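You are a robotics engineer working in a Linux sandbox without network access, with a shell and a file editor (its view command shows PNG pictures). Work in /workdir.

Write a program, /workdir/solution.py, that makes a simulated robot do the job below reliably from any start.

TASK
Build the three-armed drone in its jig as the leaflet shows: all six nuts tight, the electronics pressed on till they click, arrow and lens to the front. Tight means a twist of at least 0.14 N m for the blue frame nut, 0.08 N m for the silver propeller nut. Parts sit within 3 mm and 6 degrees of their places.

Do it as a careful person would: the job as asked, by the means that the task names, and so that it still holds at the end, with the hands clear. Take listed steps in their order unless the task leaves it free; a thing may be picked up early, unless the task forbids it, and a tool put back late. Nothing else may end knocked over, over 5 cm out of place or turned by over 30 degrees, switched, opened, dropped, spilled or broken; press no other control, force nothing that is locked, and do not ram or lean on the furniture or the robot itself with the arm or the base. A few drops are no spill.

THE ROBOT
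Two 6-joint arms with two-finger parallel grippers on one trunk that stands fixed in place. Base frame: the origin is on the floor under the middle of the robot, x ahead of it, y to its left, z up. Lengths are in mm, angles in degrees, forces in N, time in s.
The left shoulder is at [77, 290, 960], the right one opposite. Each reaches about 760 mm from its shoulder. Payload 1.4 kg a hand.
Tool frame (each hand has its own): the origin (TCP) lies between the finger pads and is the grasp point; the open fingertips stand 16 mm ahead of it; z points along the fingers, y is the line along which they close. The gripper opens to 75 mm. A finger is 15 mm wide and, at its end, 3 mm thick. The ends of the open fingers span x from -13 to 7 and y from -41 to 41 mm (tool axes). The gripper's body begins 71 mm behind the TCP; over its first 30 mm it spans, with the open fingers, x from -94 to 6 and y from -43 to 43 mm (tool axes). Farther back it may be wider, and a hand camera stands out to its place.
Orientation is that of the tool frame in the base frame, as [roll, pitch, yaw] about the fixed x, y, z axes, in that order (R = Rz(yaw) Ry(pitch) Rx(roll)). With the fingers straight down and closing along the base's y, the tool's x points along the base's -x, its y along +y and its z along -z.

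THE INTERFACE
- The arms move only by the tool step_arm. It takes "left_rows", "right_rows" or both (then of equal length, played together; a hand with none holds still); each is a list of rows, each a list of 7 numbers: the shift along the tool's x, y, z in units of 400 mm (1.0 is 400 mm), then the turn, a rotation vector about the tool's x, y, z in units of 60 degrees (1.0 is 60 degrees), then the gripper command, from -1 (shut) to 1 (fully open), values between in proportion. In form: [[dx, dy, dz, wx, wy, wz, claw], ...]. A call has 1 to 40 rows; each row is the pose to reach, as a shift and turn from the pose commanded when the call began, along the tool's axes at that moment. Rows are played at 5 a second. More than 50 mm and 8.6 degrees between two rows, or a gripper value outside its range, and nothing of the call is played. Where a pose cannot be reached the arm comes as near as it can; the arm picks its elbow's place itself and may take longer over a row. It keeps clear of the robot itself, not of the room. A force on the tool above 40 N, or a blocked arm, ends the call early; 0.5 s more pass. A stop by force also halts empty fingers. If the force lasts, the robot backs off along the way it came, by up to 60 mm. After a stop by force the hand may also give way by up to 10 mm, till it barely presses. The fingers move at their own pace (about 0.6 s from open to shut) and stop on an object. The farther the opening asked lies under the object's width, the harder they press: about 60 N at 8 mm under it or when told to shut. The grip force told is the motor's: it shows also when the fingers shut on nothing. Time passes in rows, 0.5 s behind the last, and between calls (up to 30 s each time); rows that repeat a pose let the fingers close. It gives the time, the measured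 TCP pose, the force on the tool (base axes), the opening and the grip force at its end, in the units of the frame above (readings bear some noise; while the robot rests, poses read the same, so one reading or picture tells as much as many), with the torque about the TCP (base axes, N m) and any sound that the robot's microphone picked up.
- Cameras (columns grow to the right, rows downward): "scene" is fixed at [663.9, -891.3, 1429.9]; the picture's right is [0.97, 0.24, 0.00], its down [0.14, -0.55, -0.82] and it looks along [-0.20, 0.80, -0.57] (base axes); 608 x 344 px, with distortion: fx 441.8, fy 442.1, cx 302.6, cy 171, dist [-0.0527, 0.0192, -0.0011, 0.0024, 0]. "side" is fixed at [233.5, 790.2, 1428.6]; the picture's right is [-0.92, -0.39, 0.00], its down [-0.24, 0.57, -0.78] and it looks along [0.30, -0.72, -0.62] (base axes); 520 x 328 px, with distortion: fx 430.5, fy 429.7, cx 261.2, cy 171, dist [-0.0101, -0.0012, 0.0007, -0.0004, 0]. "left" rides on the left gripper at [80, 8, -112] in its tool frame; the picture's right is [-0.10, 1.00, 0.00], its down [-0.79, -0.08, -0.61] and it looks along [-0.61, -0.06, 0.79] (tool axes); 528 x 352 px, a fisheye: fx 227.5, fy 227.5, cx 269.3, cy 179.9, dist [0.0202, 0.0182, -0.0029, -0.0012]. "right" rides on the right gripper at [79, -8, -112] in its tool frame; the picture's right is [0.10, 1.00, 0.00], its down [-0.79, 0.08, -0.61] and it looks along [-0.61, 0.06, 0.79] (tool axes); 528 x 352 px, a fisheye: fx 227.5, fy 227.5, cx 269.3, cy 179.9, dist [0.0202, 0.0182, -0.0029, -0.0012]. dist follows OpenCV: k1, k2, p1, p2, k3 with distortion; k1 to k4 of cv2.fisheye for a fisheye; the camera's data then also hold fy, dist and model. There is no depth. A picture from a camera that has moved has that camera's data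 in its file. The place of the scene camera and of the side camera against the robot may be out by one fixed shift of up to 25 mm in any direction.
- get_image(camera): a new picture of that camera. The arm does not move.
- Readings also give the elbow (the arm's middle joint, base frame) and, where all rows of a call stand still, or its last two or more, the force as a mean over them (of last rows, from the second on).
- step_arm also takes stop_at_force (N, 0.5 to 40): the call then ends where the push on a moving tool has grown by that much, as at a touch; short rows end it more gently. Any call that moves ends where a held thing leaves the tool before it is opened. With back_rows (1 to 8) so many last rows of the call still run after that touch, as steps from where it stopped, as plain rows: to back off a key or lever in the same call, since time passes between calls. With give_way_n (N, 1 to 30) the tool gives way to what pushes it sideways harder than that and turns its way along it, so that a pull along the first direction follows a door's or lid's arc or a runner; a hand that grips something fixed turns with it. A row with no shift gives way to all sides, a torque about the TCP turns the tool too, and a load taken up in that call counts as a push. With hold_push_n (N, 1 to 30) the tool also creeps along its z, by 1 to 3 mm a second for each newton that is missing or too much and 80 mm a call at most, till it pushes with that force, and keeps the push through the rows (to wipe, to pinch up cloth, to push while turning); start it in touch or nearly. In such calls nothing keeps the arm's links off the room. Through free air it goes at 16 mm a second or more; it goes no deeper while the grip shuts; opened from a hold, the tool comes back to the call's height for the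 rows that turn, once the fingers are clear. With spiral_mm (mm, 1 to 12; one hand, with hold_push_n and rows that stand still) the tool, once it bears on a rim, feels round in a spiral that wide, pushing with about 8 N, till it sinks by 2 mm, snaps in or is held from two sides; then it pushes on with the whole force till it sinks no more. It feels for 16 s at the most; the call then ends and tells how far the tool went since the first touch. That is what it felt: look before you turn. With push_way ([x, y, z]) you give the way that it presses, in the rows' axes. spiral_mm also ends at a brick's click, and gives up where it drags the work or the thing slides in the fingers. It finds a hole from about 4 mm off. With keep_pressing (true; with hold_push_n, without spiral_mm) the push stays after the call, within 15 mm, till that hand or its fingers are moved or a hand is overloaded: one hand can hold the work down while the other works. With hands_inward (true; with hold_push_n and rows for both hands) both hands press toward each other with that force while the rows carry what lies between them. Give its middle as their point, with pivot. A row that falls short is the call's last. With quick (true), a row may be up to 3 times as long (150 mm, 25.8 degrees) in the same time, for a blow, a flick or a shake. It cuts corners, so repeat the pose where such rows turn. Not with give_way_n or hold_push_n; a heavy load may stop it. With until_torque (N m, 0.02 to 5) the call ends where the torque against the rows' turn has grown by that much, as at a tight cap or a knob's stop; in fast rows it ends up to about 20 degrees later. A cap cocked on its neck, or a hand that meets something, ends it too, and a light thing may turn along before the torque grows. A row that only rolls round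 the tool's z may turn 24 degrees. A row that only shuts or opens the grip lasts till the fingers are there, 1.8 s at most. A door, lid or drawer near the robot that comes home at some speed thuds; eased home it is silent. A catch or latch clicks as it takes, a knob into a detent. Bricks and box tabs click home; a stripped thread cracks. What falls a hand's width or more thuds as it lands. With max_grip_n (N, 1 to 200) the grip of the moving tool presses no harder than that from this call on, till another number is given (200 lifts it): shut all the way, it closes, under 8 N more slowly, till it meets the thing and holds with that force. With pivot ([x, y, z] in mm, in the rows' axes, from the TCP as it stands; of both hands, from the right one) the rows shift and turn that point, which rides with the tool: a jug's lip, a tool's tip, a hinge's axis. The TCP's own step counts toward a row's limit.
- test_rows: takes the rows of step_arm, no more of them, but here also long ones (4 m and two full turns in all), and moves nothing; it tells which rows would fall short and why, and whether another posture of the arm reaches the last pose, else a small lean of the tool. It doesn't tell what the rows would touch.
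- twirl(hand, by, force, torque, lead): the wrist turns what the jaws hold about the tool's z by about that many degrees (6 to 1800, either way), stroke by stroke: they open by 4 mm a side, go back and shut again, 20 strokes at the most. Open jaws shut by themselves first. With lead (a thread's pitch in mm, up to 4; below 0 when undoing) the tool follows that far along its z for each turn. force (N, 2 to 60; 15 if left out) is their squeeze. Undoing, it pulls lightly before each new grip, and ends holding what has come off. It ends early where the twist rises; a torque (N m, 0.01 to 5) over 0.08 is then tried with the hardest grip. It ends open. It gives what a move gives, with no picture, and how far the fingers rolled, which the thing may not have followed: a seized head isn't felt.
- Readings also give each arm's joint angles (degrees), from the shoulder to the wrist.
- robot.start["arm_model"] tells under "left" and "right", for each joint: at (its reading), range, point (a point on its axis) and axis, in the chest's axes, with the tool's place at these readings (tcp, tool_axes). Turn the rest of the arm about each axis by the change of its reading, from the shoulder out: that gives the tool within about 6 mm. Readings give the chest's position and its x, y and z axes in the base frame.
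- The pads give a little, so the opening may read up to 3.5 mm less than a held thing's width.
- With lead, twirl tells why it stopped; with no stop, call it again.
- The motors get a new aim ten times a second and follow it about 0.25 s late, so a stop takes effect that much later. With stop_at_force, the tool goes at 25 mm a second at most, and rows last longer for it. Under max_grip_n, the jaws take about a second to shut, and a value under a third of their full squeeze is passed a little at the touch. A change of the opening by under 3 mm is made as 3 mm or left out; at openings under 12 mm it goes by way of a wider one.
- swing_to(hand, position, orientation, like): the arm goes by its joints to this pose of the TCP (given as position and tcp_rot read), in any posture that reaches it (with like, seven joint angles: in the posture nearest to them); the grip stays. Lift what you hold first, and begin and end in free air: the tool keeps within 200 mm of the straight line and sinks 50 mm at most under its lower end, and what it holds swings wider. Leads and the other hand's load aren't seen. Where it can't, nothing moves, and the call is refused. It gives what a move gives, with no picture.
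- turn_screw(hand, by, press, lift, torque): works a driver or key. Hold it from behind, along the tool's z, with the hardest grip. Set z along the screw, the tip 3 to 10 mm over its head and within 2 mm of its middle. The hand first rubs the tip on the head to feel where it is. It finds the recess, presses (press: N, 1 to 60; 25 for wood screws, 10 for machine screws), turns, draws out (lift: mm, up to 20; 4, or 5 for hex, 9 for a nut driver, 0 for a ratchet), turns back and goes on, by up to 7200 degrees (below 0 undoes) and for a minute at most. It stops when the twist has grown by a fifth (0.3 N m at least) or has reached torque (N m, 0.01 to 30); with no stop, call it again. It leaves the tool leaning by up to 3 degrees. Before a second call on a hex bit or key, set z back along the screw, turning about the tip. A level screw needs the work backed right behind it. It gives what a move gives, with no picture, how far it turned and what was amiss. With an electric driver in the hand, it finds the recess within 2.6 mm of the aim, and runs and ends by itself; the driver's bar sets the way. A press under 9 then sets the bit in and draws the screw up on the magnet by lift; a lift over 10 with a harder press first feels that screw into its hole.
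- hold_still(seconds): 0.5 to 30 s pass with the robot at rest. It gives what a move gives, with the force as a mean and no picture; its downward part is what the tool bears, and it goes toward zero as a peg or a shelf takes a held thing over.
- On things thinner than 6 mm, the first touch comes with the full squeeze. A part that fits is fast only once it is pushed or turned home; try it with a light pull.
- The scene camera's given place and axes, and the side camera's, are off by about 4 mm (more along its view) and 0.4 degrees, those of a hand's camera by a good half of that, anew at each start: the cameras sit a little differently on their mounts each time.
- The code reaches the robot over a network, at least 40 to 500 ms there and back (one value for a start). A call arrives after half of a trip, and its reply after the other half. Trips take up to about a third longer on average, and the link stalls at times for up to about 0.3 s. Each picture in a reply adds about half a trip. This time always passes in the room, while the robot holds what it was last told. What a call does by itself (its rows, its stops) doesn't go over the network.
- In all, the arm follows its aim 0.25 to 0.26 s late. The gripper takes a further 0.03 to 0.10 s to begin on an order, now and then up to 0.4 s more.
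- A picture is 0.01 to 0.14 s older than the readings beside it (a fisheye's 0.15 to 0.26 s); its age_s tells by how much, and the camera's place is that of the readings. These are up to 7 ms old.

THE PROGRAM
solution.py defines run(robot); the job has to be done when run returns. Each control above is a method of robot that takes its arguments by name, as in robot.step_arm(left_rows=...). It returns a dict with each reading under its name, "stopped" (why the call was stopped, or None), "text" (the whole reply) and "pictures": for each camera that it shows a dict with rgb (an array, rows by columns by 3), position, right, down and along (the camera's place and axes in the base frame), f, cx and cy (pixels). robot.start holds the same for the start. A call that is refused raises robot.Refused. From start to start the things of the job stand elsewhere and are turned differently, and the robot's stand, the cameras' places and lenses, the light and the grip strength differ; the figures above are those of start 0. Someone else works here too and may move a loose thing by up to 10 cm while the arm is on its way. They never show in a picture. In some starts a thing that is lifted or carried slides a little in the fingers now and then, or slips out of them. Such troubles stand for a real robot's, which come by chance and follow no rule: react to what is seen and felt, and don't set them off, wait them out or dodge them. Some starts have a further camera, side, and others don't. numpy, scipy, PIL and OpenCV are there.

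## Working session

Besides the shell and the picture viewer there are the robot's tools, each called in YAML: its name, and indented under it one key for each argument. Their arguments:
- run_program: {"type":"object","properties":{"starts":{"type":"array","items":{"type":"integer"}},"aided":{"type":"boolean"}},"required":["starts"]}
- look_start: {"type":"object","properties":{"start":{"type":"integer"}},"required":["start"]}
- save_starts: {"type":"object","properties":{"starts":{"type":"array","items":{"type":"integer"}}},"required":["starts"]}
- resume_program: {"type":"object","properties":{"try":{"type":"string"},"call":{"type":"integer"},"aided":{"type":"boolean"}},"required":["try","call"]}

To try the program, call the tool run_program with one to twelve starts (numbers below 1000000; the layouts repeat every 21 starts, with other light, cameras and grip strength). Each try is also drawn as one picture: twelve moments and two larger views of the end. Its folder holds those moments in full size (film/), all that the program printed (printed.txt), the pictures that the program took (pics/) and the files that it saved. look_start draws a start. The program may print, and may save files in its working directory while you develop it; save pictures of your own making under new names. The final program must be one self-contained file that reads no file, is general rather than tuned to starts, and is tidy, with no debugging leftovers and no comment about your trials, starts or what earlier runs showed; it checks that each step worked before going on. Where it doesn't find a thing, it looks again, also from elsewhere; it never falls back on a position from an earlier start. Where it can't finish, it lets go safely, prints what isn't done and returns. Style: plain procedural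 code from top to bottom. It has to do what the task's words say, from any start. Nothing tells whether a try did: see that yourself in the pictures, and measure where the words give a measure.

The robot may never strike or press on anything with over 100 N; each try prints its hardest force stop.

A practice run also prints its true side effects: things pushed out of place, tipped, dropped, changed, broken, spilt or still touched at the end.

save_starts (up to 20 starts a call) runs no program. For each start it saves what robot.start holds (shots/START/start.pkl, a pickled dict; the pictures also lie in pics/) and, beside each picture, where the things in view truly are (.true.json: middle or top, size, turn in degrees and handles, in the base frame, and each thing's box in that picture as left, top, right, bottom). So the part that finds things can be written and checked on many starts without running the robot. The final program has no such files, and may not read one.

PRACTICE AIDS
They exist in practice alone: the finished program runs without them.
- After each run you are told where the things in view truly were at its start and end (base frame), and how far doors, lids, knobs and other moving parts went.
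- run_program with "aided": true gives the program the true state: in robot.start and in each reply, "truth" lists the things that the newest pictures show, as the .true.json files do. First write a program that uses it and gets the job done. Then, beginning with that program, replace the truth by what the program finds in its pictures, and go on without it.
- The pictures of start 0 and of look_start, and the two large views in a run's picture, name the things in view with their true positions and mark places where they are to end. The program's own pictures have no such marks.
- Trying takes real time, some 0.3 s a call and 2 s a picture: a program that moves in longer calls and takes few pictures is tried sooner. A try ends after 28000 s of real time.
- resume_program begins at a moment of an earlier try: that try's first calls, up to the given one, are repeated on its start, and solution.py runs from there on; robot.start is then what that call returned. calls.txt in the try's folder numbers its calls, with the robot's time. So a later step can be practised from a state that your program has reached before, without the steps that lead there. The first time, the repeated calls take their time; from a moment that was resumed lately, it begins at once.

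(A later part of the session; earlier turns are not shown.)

```bash
cd /workdir; cat src/h_planning.py
```

```text
# ---------------------------------------------------------------- room for the hand, ways and grasps

# Where a part may be pinched: point, width, headings of the hand in the part's axes, and a handicap.
# Rough pinches let the part turn in the fingers, or reach down to its pocket's rim, and serve only to bring it nearer.
ANY, SQUARE, ALONG, ACROSS, ROUGH = range(0, 360, 15), (0, 90, 180, 270), (0, 180), (90, 270), 10
PINCHES = {
    "arm": [((18, 0, 6), 14, ALONG, 0), ((42, 0, 7), 14, ALONG, 1), ((-10, 0, 6), 14, ALONG, 4), ((60, 0, 6), 14, ALONG, 3),
            ((82, 0, 19), 23.5, ANY, ROUGH)],
    "plate": [((-42, 0, 4), 60, ALONG, 0), ((-30, 0, 4), 60, ALONG, 0), ((38, 0, 3), 60, ALONG, 3), ((-70, 0, 3), 60, ALONG, 5),
              ((62, 0, 3), 60, ALONG, 5), ((38, -19, 22), 4, ANY, ROUGH)],
    "frame nut": [((0, 0, 7), 17, ANY, 0)],
    "battery": [((0, 0, 12), 28, ACROSS, 0), ((0, 0, 12), 54, ALONG, 1), ((0, 14, 12), 28, ACROSS, 3), ((0, -14, 12), 28, ACROSS, 3),
                ((0, 0, 12), 44, (60, 75, 105, 120, 240, 255, 285, 300), ROUGH), ((0, 0, 12), 60, (15, 30, 150, 165, 195, 210, 330, 345), ROUGH),
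                *[((0, y, 12), 36, [a + b for a in ACROSS for b in (-30, -15, 0, 15, 30)], ROUGH + 1) for y in (-19, 19)]],
    "controller": [((0, 0, 10), 34, SQUARE, 0), ((0, 0, 10), 46, ANY, ROUGH),
                   *[((x, y, 10), 40, (a - 15, a, a + 15), ROUGH + 1) for x, y, a in ((-10, 0, 0), (0, -10, 90), (10, 0, 180), (0, 10, 270))]],
    "camera": [((0, 0, 13), 19, ALONG, 0), ((0, 0, 13), 26, ANY, ROUGH), ((-4.5, 0, 13), 27, ANY, ROUGH + 2)],
    "receiver": [((0, 0, 10), 18, ALONG, 0), ((0, 0, 10), 14, ACROSS, 0), ((0, 0, 10), 23, ANY, ROUGH)],
    "antenna": [((0, 0, 43), 14.6, ANY, 0), ((0, 0, 24), 3.6, ANY, 2)],
    "GPS": [((0, 0, 13), 25.4, ANY, 0)],
    "propeller": [((0, 0, 5.5), 15, ALONG, 0), ((0, 0, 5.5), 38, [a + b for a in ALONG for b in (-30, -15, 15, 30, 45)], ROUGH),
                  ((0, 0, 5.5), 38, (135, 315), ROUGH + 14),
                  *[((x, 0, 4), 42 - 0.6 * abs(x), [a + b for a in ALONG], ROUGH + 20 + abs(x / 20) ** 3 + abs(b) / 2)
                    for x in (-30, 30, -37, 37) for b in (-15, 0, 15)]],
    "propeller nut": [((0, 0, 7), 16.4, ANY, 0)],
}
# Balls that hold a hand (middle in the tool's axes, radius), and five along its arm.
BALLS = np.array([[0, 0, 0, 40], [-25, 0, -40, 55], [-44, 0, -85, 72], [-44, 0, -135, 60], [-44, 0, -175, 55], [25, 0, -120, 35],
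                  [75, 0, -115, 35], *[[0, 0, 0, 55]] * 5])
SIGHT_LINE = np.linspace([80, 0, -112], [24, 0, -27], 8)  # from a hand's camera toward its fingertips


def skin(form, spacing=3.0):
    """Points on the edges and the upper faces of a shape."""
    if "skin" not in form:
        count = np.ceil(np.linalg.norm(form["b"] - form["a"], axis=1) / spacing).astype(int)
        points = [np.linspace(a, b, n + 1) for a, b, n in zip(form["a"], form["b"], count)]
        low, high = form["a"].min(0), form["a"].max(0)
        floor = np.mgrid[low[0]:high[0]:spacing, low[1]:high[1]:spacing, 0:1].reshape(3, -1).T
        rays = unit(floor - 1e5 * UP)
        far = cast([(form, np.eye(4))], 1e5 * UP, rays)[0]
        points = np.concatenate(points + [1e5 * UP + rays[far < np.inf] * far[far < np.inf, None]])
        form["skin"] = points[np.unique(np.round(points / 1.5), axis=0, return_index=True)[1]]
    return form["skin"]


def obstacles(job, *left_out):
    return np.concatenate([np.zeros((0, 3))] + [carry(at, skin(form)) for form, at in bodies(job, *left_out) + job["to_come"]])


@functools.lru_cache(maxsize=None)
def hand_solids(width, opening):
    """The half of the hand at positive y, with the room that a finger sweeps between a width and an opening."""
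    a, b = width / 2, opening / 2
    waist = rect(-25, 7, a, b + 7.5)
    return [solid(waist, -11, 16, BLACK, rect(-4.5, 7, a, b + 3)), solid(rect(-78, 7, a + 2, b + 36), -71, -11, BLACK, waist),
            solid(rect(-100, -45, -1, max(50, b + 42)), -64, -46, BLACK),
            solid(rect(-108, 10, -1, max(50, b + 42)), -100, -64, BLACK), solid(rect(-140, -10, -1, 40), -250, -100, BLACK),
            solid(rect(-15, 88, -1, 18), -130, -118, BLACK),
            solid(rect(-11, 11, -1, 26), -22, 2, BLACK, at=pose([80, 0, -112], [0, -37.6, 0]))]


def hand_hull(opening):
    hull = np.concatenate([np.linspace(s["v"][a], s["v"][b], 7) for s in hand_solids(0, opening) for a, b in s["edges"][:, :2]])
    return np.r_[hull, hull * [1, -1, 1]]


def room(tools, points, width, opening):
    """For each tool pose, how far the hand stays from the points and its body from the mat, and how high its tips are."""
    solids = hand_solids(width, opening)
    corners = np.concatenate([s["v"] for s in solids])
    corners = np.r_[corners, corners * [1, -1, 1]]
    heights = tools[:, 2, :3] @ corners.T + tools[:, 2, 3:] - MAT_TOP
    out = np.minimum(heights[:, corners[:, 2] < -40].min(1) / 2 - 1, 15)
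    for k, tool in enumerate(tools):
        x, y, z = local = tool[:3, :3].T @ points.T - (tool[:3, 3] @ tool[:3, :3])[:, None]
        local[1] = np.abs(y)
        local = local[:, (z < 23) & (y < opening / 2 + 22 - 0.5 * z) & (np.abs(x) < np.minimum(30 - 1.8 * z, 155))]
        for s in solids:
            out[k] = (s["normals"] @ local - s["offsets"][:, None]).max(0).min(initial=out[k])
    return out, heights.min(1)


def pinch_at(point, yaw, pitch, depth=4):
    """The tool pose whose fingertips reach past a point by a depth."""
    return tool_at(point, yaw, pitch) @ pose([-1.2 - 3 * np.sin(np.radians(pitch)), 0, depth - 16])


def tipped_pinches(kind):
    """The pinches of the upright part that close level after it has tipped, and rough ones about its middle."""
    form, found = SHAPES[kind], []
    for point, width, yaws, handicap in PINCHES[upright(kind)]:
        lines = [(form["rest"] @ tool_at(point, yaw))[:3, 1] for yaw in yaws]
        found.append((carry(form["rest"], point), width, [round(np.degrees(np.arctan2(-x, y))) for x, y, z in lines if abs(z) < 0.12], handicap))
    for yaw in ANY:
        along, across, height = carry(pose(turn=-yaw * UP), skin(form)).T
        near = np.abs(along) < 10
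        middle = carry(pose(turn=yaw * UP), [0, (across[near].min() + across[near].max()) / 2, 0.55 * height[near].max()])
        found += [(middle, np.ptp(across[near]), [yaw], ROUGH + np.ptp(across[near]) / 15)] * bool(np.ptp(across[near]) < 45)
    return found


def grasps(kind):
    """All ways to hold a part: the tool's pose in the part's axes, the width, a merit, and a number shared by alike ones."""
    form = SHAPES[kind]
    if "grasps" not in form:
        found, groups, period = [], {}, 360 // SYMMETRY.get(kind, 1)
        for k, (point, width, yaws, handicap) in enumerate(PINCHES[kind] if kind in KIT else tipped_pinches(kind)):
            blade = (np.sign(point[0]) if kind in KIT else 1.25) * (upright(kind) == "propeller")
            for yaw in yaws:
                pinch = (*carry(pose(turn=-yaw * UP), point).round(1), yaw % period, handicap)
                for pitch in (*range(-50, 30, 10), *range(28, 47, 3), *range(48, 57, 2)):
                    for depth in (2.5, 4, 5.5, 7.5):
                        rough = handicap >= ROUGH or kind in POCKETS and point[2] - depth < 6.5
                        found.append(dict(tool=pinch_at(point, yaw, pitch, depth), width=width, rough=rough, name=(k, yaw, pitch, depth),
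                                          merit=depth - 1.5 - handicap - 0.12 * abs(pitch - 5), blade=blade,
                                          way=(pinch, pitch), group=groups.setdefault((pinch, pitch, depth), len(groups))))
        form.update(grasps=found, fits={}, **{key: np.array([g[key] for g in found]) for key in ("tool", "merit", "rough", "blade", "group")})
    return form["grasps"]


def tool_on(at, grasp):
    """The tool's pose for a grasp, or for all of a shape's. A blade is pinched with the tips on the ground, however it leans."""
    if not np.any(grasp["blade"]):
        return at @ grasp["tool"]
    return np.where(np.not_equal(grasp["blade"], 0)[..., None, None], pose([*at[:2, 3], MAT_TOP], heading(at) * UP), at) @ grasp["tool"]


def rolled_back(grasp):
    """A pinched blade stands up on edge. This turns the hand so that the propeller falls the right way up when let go."""
    return about(4 * UP, 3 * abs(grasp["blade"]) * UP, np.array([-27, -6, 0]) * grasp["blade"])


def spare_rating(spare, least):
    return np.where(spare > least, 4 * np.log(np.clip(spare, 1, 30) / 30), -np.inf)


def reach_rating(hand, tools, hover, least):
    """From 0 down, how near to the arm's limits tool poses are; -inf where they are beyond them or lie too flat."""
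    usable = (np.abs(tools[..., 2, 1]) < 0.3) & (tools[..., 2, 2] < -0.5)
    return spare_rating(usable * np.minimum(ease(hand, tools), ease(hand, raised(tools, hover))), least)


def room_rating(kind, grasp, at, points, extra):
    """From 0 down, how much room a grasp of a part at a pose has, with the fingers extra mm wider, and view; -inf with none."""
    form, width, tool = SHAPES[kind], grasp["width"], tool_on(at, grasp)
    if grasp["group"] not in form["fits"]:
        form["fits"][grasp["group"]] = room(raised(grasp["tool"], 1000)[None], skin(form) + 1000 * UP, width + 3, width + 3)[0][0] > 0.4
    if not form["fits"][grasp["group"]]:
        return -np.inf
    free, low = room(np.array([tool, raised(tool, 12)]), points, width, min(width + extra, 75))
    if free.min() < 0.3 or low[0] < min(carry(at, form["a"])[:, 2].min() - MAT_TOP, 0) - 0.5:
        return -np.inf
    over = points[(points[:, 2] > tool[2, 3]) & (np.linalg.norm(points - tool[:3, 3], axis=1) < 300)]
    free = min(*free, *room(np.array([raised(tool, height) for height in (24, 36, 48)]), over, width, min(width + extra, 75))[0] - 1.5, 6)
    blind = (np.linalg.norm(over[:, None] - carry(tool, SIGHT_LINE), axis=-1) < 15).any()
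    return 6 * np.log((free + 0.6) / 6.6) - 7 * blind if free >= 0.3 else -np.inf


def best_carry(hand, kind, start, goal, points, exact=True, floor=-80.0):
    """The best alike grasps to take a part at one pose and to put it at another: (rating, taking, putting) or None."""
    every, form, best = grasps(kind), SHAPES[kind], None
    reach = [reach_rating(hand, tool_on(start, form), 0, 3), reach_rating(hand, tool_on(goal, form), 25, 8 if exact else 3)]
    hopes = np.full((3, form["group"].max() + 1), -np.inf)
    for row, values in zip(hopes, (*reach, np.where(form["rough"] & exact, -np.inf, form["merit"]))):
        np.maximum.at(row, form["group"], values)
    for group in np.argsort(-hopes.sum(0)):
        if hopes[:, group].sum() <= floor:
            break
        rating, chosen = hopes[:, group].sum(), []
        for side, (at, extra) in enumerate(((start, 12), (goal, 7))):
            top, members = (floor - rating + hopes[side, group], None), np.flatnonzero(form["group"] == group)
            for k in members[np.argsort(-reach[side][members], kind="stable")]:
                if reach[side][k] > top[0]:
                    value = reach[side][k] + room_rating(kind, every[k], at, points, extra)
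                    top = (value, every[k]) if value > top[0] else top
            if top[1] is None:
                break
            rating += top[0] - hopes[side, group]
            chosen.append(top[1])
        if len(chosen) == 2:
            floor, best = rating, (rating, *chosen)
    return best


def best_way(kind, start, goals, points, exact=True, floor=-80.0):
    """The best carry by either hand to one of some goals: (rating, taking, putting, hand, goal) or None."""
    best = None
    for hand in HANDS:
        for goal in goals:
            found = best_carry(hand, kind, start, goal, points, exact, floor)
            floor, best = (found[0], (*found, hand, goal)) if found else (floor, best)
    return best


def promise(kind, at, points, exact, stages):
    """For poses on the mat (places x headings), how well a hand could carry a part between them and a given pose."""
    every, form, best = grasps(kind), SHAPES[kind], np.full(stages.shape[:2], -np.inf)
    for hand in HANDS:
        hopes = reach_rating(hand, tool_on(at, form), 25 * exact, 8 if exact else 3) + np.where(form["rough"] & exact, -np.inf, form["merit"])
        tried = set()
        for k in np.argsort(-hopes)[:np.isfinite(hopes).sum()]:
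            if len(tried) < 6 and every[k]["way"] not in tried:
                rating = hopes[k] + room_rating(kind, every[k], at, points, 7 if exact else 12)
                if rating > -np.inf:
                    tried.add(every[k]["way"])
                    best = np.maximum(best, rating + reach_rating(hand, stages @ every[k]["tool"], 0, 10))
    turns = SYMMETRY.get(kind, 1)
    return np.tile(best.reshape(len(best), turns, -1).max(1), turns)


def goals_of(seat):
    """The poses in which a part may be brought to rest on a seat."""
    return [raised(goal_of(dict(seat, yaw=yaw)), seat["rest"]) for yaw in (range(0, 180, 15) if seat["kind"] == "propeller" else [seat["yaw"]])]


def last_seat(job, kind):
    return [seat for seat in job["seats"] if seat["kind"] == upright(kind)][-1]


def by_then(job, seat):
    """The job as it will stand when a seat's turn has come."""
    before = list(itertools.takewhile(lambda s: s is not seat, [s for s in job["seats"] if not s["part"]]))
    gone = {s["kind"] for s in before} - {seat["kind"]}
    return dict(job, parts=[p for p in job["parts"] if p["state"] != "loose" or upright(p["kind"]) not in gone],
                to_come=[(SHAPES[s["kind"]], goal) for s in before for goal in goals_of(s)[::2]])


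def access(job, part, *left_out):
    """How well a part can be picked up as it lies; -inf if not at all."""
    return (best_way(part["kind"], part["at"], [part["at"]], obstacles(job, part, *left_out), False) or [-np.inf])[0]


def stages_for(job, part, rest=np.eye(4)):
    """Poses of a part on the mat (places x headings), and for each 0 if it is free now and later, else -inf."""
    body = carry(rest, skin(SHAPES[part["kind"]])[::2]) * [1, 1, 0]
    heights = np.maximum(height_map(job, part), height_map(by_then(job, last_seat(job, part["kind"])), part))
    places = carry(job["jig"], level_grid(MAT_HALF - 15)[::10, ::10].reshape(-1, 3) + [*MAT_MIDDLE, -1])
    turns = np.array([pose(turn=[0, 0, heading(job["jig"]) + yaw]) @ pose(-body.mean(0)) for yaw in range(0, 360, 15)])
    free = np.zeros((len(places), len(turns)))
    for k, turn in enumerate(turns):
        spots = places[:, None] + carry(turn, body)
        on_mat = (np.abs(carry(inverse(job["jig"]), spots)[..., :2] - MAT_MIDDLE) < MAT_HALF - 2 + 30 * (part["kind"] == "plate")).all((1, 2))
        free[:, k] = np.where(on_mat & (heights[map_cells(spots)].max(1) <= MAT_TOP), 0, -np.inf)
    return np.array([pose(place) for place in places])[:, None] @ turns @ rest, free


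def roominess(job, part, places):
    return np.minimum(KDTree(obstacles(job, part)[:, :2]).query(places[:, :2])[0], 110)


def upright_goals(job, part, count):
    """Poses on some roomy places near the robot in which to let go of a tipped part."""
    stages, free = stages_for(job, part, SHAPES[part["kind"]]["righted"])
    places, goals = stages[..., :3, 3].mean(1), []
    hopes = roominess(job, part, places) - np.abs(reach_to(places) - 400) / 3 + free.max(1)
    for _ in range(count):
        k = hopes.argmax()
        goals += list(stages[k, free[k] == 0][::2])
        hopes[np.linalg.norm(places - places[k], axis=1) < 70] = -np.inf
    return goals


def best_stage(job, part, seat, shunned=(0, 0, 0)):
    """The carry to a free place on the mat from where a part best goes on to a seat, or is righted, and the rating of that."""
    kind, now, exact = part["kind"], obstacles(job, part), part["kind"] in KIT
    goals, then = (goals_of(seat)[::2], obstacles(by_then(job, seat), part)) if exact else (upright_goals(job, part, 1), now)
    stages, free = stages_for(job, part)
    places, far = stages[..., :3, 3].mean(1), np.maximum(reach_to(stages[..., 3]) - 450, 0) / 25
    handy = -45 - np.linalg.norm(stages[..., :2, 3] - [380, 0], axis=-1) / 20
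    onward = np.max([handy] + [promise(kind, goal, then, exact, stages) for goal in goals], 0)
    hopes = free + promise(kind, part["at"], now, False, stages) + onward - far
    hopes += (-np.linalg.norm(places - goal_of(seat)[:3, 3], axis=1) / 150 if exact else roominess(job, part, places) / 10)[:, None]
    hopes[np.linalg.norm(places - shunned, axis=1) < 130], best = -np.inf, (-np.inf, None, None)
    for _ in range(10):
        cell = np.unravel_index(hopes.argmax(), hopes.shape)
        first = best_way(kind, part["at"], [stages[cell]], now, False) if hopes[cell] > -np.inf else None
        put = first and stages[cell] @ rolled_back(first[2]) @ first[2]["tool"]
        if first and ease(first[3], put) > 3 and room(put[None], now, first[2]["width"], first[2]["width"])[0][0] > 0.2:
            second = (best_way(kind, stages[cell], goals, then, exact) or [handy[cell]])[0]
            worth = first[0] / 2 + second - far[cell]
            best = (worth, first, second) if worth > best[0] else best
        hopes[np.linalg.norm(places - places[cell[0]], axis=1) < 45] -= 3
    return best[1:]


def ground_under(job, place):
    return MAT_TOP if (np.abs(carry(inverse(job["jig"]), place)[:2] - MAT_MIDDLE) < MAT_HALF).all() else MAT_TOP - 2


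def combings(hand, part):
    """Ways for a fingertip that turn a propeller end-on to a hand, or draw another part nearer or out from under the board.

    Each has its spots, the hand's heading, the part's pose after, and a handicap.
    A propeller that is pushed clockwise, on its blade's high edge, may roll over.
    """
    middle, inward, ways = part["at"][:3, 3], toward_shoulder(hand, part["at"]), []
    if part["kind"] != "propeller":
        for yaw, far in itertools.product((180, 165, 195) if middle[0] < BOARD[0] + 60 else [bearing(hand, middle)], (36, 24, 16)):
            drawn = carry(pose(turn=yaw * UP), [-1, 0, 0])
            behind = np.max((middle - carry(part["at"], skin(SHAPES[part["kind"]]))) @ drawn) + 10
            ways.append((middle + np.arange(-behind, far + 14 - behind, 4)[:, None] * drawn, yaw, pose(far * drawn) @ part["at"], 0))
        return ways
    skew = wrap(heading(part["at"]) - bearing(hand, middle), 180)
    for turn, side, (far, lead) in itertools.product((skew, skew - 180), (1, -1), ((32, 24), (44, 14))):
        if 10 < abs(turn) < 140:
            angles = np.linspace(np.sign(turn) * (lead + 6) + turn, np.sign(turn) * lead, 16)
            spots = np.array([middle + carry(pose(turn=angle * UP), side * far * inward) for angle in angles])
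            ways.append((spots, bearing(hand, spots[0]), about(middle, turn=-turn * UP) @ part["at"], far / 10 - side + 8 * (turn > 0)))
    return ways


def best_comb(job, part, least):
    """The hand and the tool poses that comb a part best with shut fingers, which reach farthest with the camera aside."""
    points, heights, best = obstacles(job, part), height_map(job, part), (-np.inf, None, None)
    for hand in HANDS:
        for spots, yaw, after, handicap in combings(hand, part):
            then = access(job, dict(part, at=after), part)
            if then < least:
                continue
            handicap += min(-then, 60) / 2 + 10 * (heights[map_cells(carry(after, skin(SHAPES[part["kind"]])))].max() > MAT_TOP + 1)
            for roll, pitch in itertools.product((90, -90, 70, -70), range(21, 60, 2)):
                tip = tool_at(2.5 * UP, yaw, pitch) @ pose(turn=roll * UP) @ pose([-1, 0, -15])
                tools = np.array([pose([*spot[:2], ground_under(job, spot)]) @ tip for spot in spots])
                rating = spare_rating(ease(hand, tools).min(), 3) - handicap - pitch / 10
                if rating > best[0] and room(raised(tools[::3], 5), points + 5 * UP, 0, 0)[0].min() > 1:
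                    best = (rating, hand, tools)
    return best[1:]


def best_drag(job, part):
    """The hand and the steepest tool poses that draw a far propeller nearer with the lowest corner of shut fingers in its bore."""
    points, middle, best = obstacles(job, part), part["at"][:3, 3], (-np.inf, None, None)
    hand = nearer_hand(middle)
    spots = [*middle[:2], MAT_TOP + 7] + np.arange(-1, 30, 3)[:, None] * toward_shoulder(hand, part["at"])
    skew = wrap(heading(part["at"]) - bearing(hand, middle), 180)
    for roll, pitch, yaw in itertools.product((50, -50, 60, -60, 70, -70, 80, -80), range(45, 68), (0, 12, -12)):
        tip = tool_at([0, 0, 0], bearing(hand, middle) + yaw, pitch) @ pose(turn=roll * UP)
        low = min(carry(tip, [[7, -2.5, 15], [7, 2.5, 15]]), key=lambda corner: corner[2])
        tools, rating = np.array([pose(spot - low) @ tip for spot in spots]), -pitch - (abs(roll) + abs(yaw)) / 20 - 8 * (roll * skew > 0)
        if rating > best[0] and ease(hand, tools).min() > 3.5 and room(raised(tools[::3], 2), points + 2 * UP, 0, 0)[0].min() > 0:
            best = (rating, hand, tools)
    return best[1:]


def height_map(job, *left_out):
    """The greatest height within about 14 mm of each place of a 4 mm grid."""
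    heights, points = np.full((300, 400), MAT_TOP, np.float32), obstacles(job, *left_out)
    np.maximum.at(heights, map_cells(points), points[:, 2])
    heights, (front, sides) = cv2.dilate(heights, cv2.getStructuringElement(cv2.MORPH_ELLIPSE, (9, 9))), map_cells(BOARD * [[1, -1, 1], [1, 1, 1]])
    heights[:front[0], sides[0]:sides[1]] = BOARD[2]
    return heights


def map_cells(points):
    return tuple(np.clip((points[..., k] + shift) / 4, 0, last).astype(int) for k, shift, last in ((0, 100, 299), (1, 800, 399)))


def above(hand, at, height):
    """A pose raised, out from under the shoulders' board, and drawn in or tilted where it would else near the arm's limits."""
    tips = carry(at, [[x, y, 16] for x in (-5, 7) for y in (-28, 28)])
    if (np.abs(tips).min(0) < BOARD + [4, 0, 0]).all():
        at = pose([(BOARD[0] + 4 - tips[:, 0].min()) * np.clip((height - 25) / 20, 0, 1), 0, 0]) @ at
    inward, across = toward_shoulder(hand, at), np.cross(UP, toward_shoulder(hand, at))
    changes = np.mgrid[0:150:2, -30:31:2].reshape(2, -1).T
    ways = np.tile(np.eye(4), (len(changes), 1, 1))
    ways[:, :3, :3] = Rotation.from_rotvec(changes[:, 1:] * across, degrees=True).as_matrix() @ at[:3, :3]
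    ways[:, :3, 3] = at[:3, 3] + height * UP + changes[:, :1] * inward
    lack = np.maximum(min(ease(hand, at), 8) - 0.1 - ease(hand, ways), 0)
    return ways[np.argmin(100 * lack + np.abs(changes) @ [1, 3])]


def route(job, hand, goal, opening=0):
    """A way up, over everything that is known, past the other arm and down to a pose: the rise and the rest, or None."""
    start, part, heights = wish(job, hand), job[hand]["held"], height_map(job)
    hull, beside = hand_hull(round(max(job[hand]["width"], opening))), true_pose(job, other(hand))[None]
    hull = np.r_[hull, carry(part["grip"], skin(SHAPES[part["kind"]])[::3])] if part else hull
    least = min(15, apart(hand, np.array([start, goal]), beside).min() - 3)
    for inward in (0, 80, 160):
        for level in np.arange(min(start[2, 3], goal[2, 3]), 1000, 10):
            ends = [above(hand, at, max(level - at[2, 3], 0)) for at in (start, goal)]
            drawn = [pose(inward * toward_shoulder(hand, at)) @ at for at in ends if inward]
            stops = [ends[0], *[at for at in drawn if ease(hand, at) > 5], ends[1]]
            way = [at for a, b in zip(stops, stops[1:]) for at in arc(hand, a, b)]
            points = np.array([carry(at, hull) for at in [ends[0]] + way])
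            if (points[..., 2] - heights[map_cells(points)]).min() > 10:
                break
        rise = line(start, ends[0], 12) + [ends[0]] if np.linalg.norm(gap(start, ends[0])[:3]) > 3 else []
        way += [ends[1]] + line(ends[1], goal, 12) if np.linalg.norm(gap(goal, ends[1])[:3]) > 3 else []
        if apart(hand, np.array(rise + way), beside).min() > least:
            return rise, way + [goal]
    return None


def arc(hand, start, goal):
    """Poses from one (left out) to another, with each joint turning evenly."""
    a, b, way = joints_for(hand, start)[0], joints_for(hand, goal)[0], gap(start, goal)
    count = int(max(np.linalg.norm(way[:3]) / 28, np.linalg.norm(way[3:]) / 6, np.abs(b - a).max() / 6)) + 2
    return [tool_for(hand, q) for q in np.linspace(a, b, count)[1:]]


def travel(job, hand, goal, opening=None):
    """Takes a hand through free air to a pose, and sets its opening on the way."""
    way = route(job, hand, goal, opening or 0)
    if way is None:
        raise Setback("the other arm is in the way")
    move(job, hand, way[0] + ([] if opening is None else [opening]) + way[1])
    behind = np.linalg.norm(gap(job[hand]["read"], job[hand]["aim"])[:3])
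    if behind > 30:
        raise Setback(f"the {hand} arm is held up")
    if behind > 9:
        say("ADRIFT", hand, gap(job[hand]["read"], job[hand]["aim"]))  #DBG
        aim_at(job, hand, job[hand]["aim"])
        say("  then", gap(job[hand]["read"], job[hand]["aim"]))  #DBG


def home_of(hand):
    side = np.sign(SHOULDER[hand][1])
    return tool_at([290, 420 * side, 960], 25 * side, 15)


def park(job, hand):
    """Takes a hand out of the way, after the other one if that bars the way."""
    if np.linalg.norm(gap(home_of(hand), wish(job, hand))[:3]) > 30:
        if route(job, hand, home_of(hand)) is None:
            travel(job, other(hand), home_of(other(hand)))
        travel(job, hand, home_of(hand))


def limb(hand, tools):
    """Middles of the balls that hold a hand and its arm, for tool poses."""
    swing, lift, elbow = np.radians(joints_for(hand, tools)[0].T[:3, :, None])
    out = np.cos(swing) * [1, 0, 0] + np.sin(swing) * [0, 1, 0]
    upper, fore = (np.sin(a) * out + np.cos(a) * UP for a in (lift, lift + elbow - np.radians(BEND)))
    arm = [SHOULDER[hand] + 20 * out + a * UPPER * upper + b * FORE * fore for a, b in ((0.6, 0), (1, 0), (1, 0.33), (1, 0.67), (1, 1))]
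    return np.concatenate([tools[:, None, :3, 3] + BALLS[:-5, :3] @ tools[:, :3, :3].swapaxes(1, 2), np.stack(arm, 1)], 1)


def apart(hand, tools, beside):
    """How far an arm stays, at each of some tool poses, from the other one at all of its poses beside."""
    far = np.linalg.norm(limb(hand, tools)[:, None, :, None] - limb(other(hand), beside)[None, :, None], axis=-1)
    return (far - BALLS[:, 3] - BALLS[:, 3:]).min((1, 2, 3))


def best_watch(job, hand, part, tool, sink):
    """The pose from which the other hand's camera best tells how far a part lies from the camera of a hand at a pose."""
    form, at, watcher = SHAPES[part["kind"]], tool @ part["grip"], other(hand)
    point, mount, fingers = at[:3, 3] + 5 * UP, job[watcher]["mount"], finger_shape(75)
    view, turns, sights = dict(job[watcher]["lens"], at=mount), [], []
    for slant, turn, pitch in itertools.product((38, 50, 62), range(-80, 81, 20), range(0, 50, 10)):
        lined, ray = tool_at([0, 0, 0], turn, pitch), tool_at([0, 0, 0], 0, slant)[:3, 2]
        rays = (ray + np.r_[0.2 * np.eye(3), -0.2 * np.eye(3)]) @ lined[:3, :3]
        if in_picture(view, project(view, mount[:3, 3] + 100 * rays), 8).all() and (cast([(fingers, np.eye(4))], mount[:3, 3], rays)[1] < 0).all():
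            turns.append(lined @ pose(-mount[:3, 3])), sights.append(ray)
    tools = np.array([pose(point, [0, 0, yaw]) @ pose(-far * ray) @ lined for far in (190, 230, 280, 340)
                      for yaw in range(0, 360, 12) for lined, ray in zip(turns, sights)])
    tools = tools[(ease(watcher, tools) > 12) & (tools[:, 2, 3] > MAT_TOP + 30)]
    beside = np.array([raised(tool, -sink), tool, above(hand, tool, 60)])
    swept = np.concatenate([carry(over @ part["grip"], skin(form)[::25]) for over in beside])
    free = np.minimum(apart(watcher, tools, beside), np.min(
        np.linalg.norm(limb(watcher, tools)[:, :3, None] - swept, axis=-1) - BALLS[:3, 3:], (1, 2)))
    tools, rated = tools[np.argsort(-free)[:np.sum(free > 28)]], []
    heights, hull, tried = height_map(job), hand_hull(75), set()
    others, ray = bodies(job, near=point), unit(point - (tool @ job[hand]["mount"])[:3, 3])
    for watch, spare in zip(tools, -np.sort(-free)):
        eye, points = tuple(carry(watch, mount[:3, 3]).round()), carry(watch, hull)
        if eye not in tried and (points[:, 2] - heights[map_cells(points)]).min() > 15:
            tried.add(eye)
            view.update(at=watch @ mount, near=[(finger_shape(part["width"]), tool @ pose([x, 0, 2])) for x in (-2, 2)])
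            edges = outline(view, form, at, others, most=120)
            points = carry(at, edges["local"])
            rates = edge_rates(view, points, edges["normal"]) @ ray * np.exp(-0.5 * (np.linalg.norm(points - point, axis=1) / 60) ** 2)
            worth = np.sum(edges["trust"] * np.tanh(np.linalg.norm(edges["step"], axis=1) / 40) * np.abs(rates) ** 1.3)
            rated.append((worth * min(1, 0.6 + spare / 120), watch))
    rated.sort(key=lambda entry: -entry[0])
    return next((watch for worth, watch in rated[:20] if route(job, watcher, watch, 75)), None)
```

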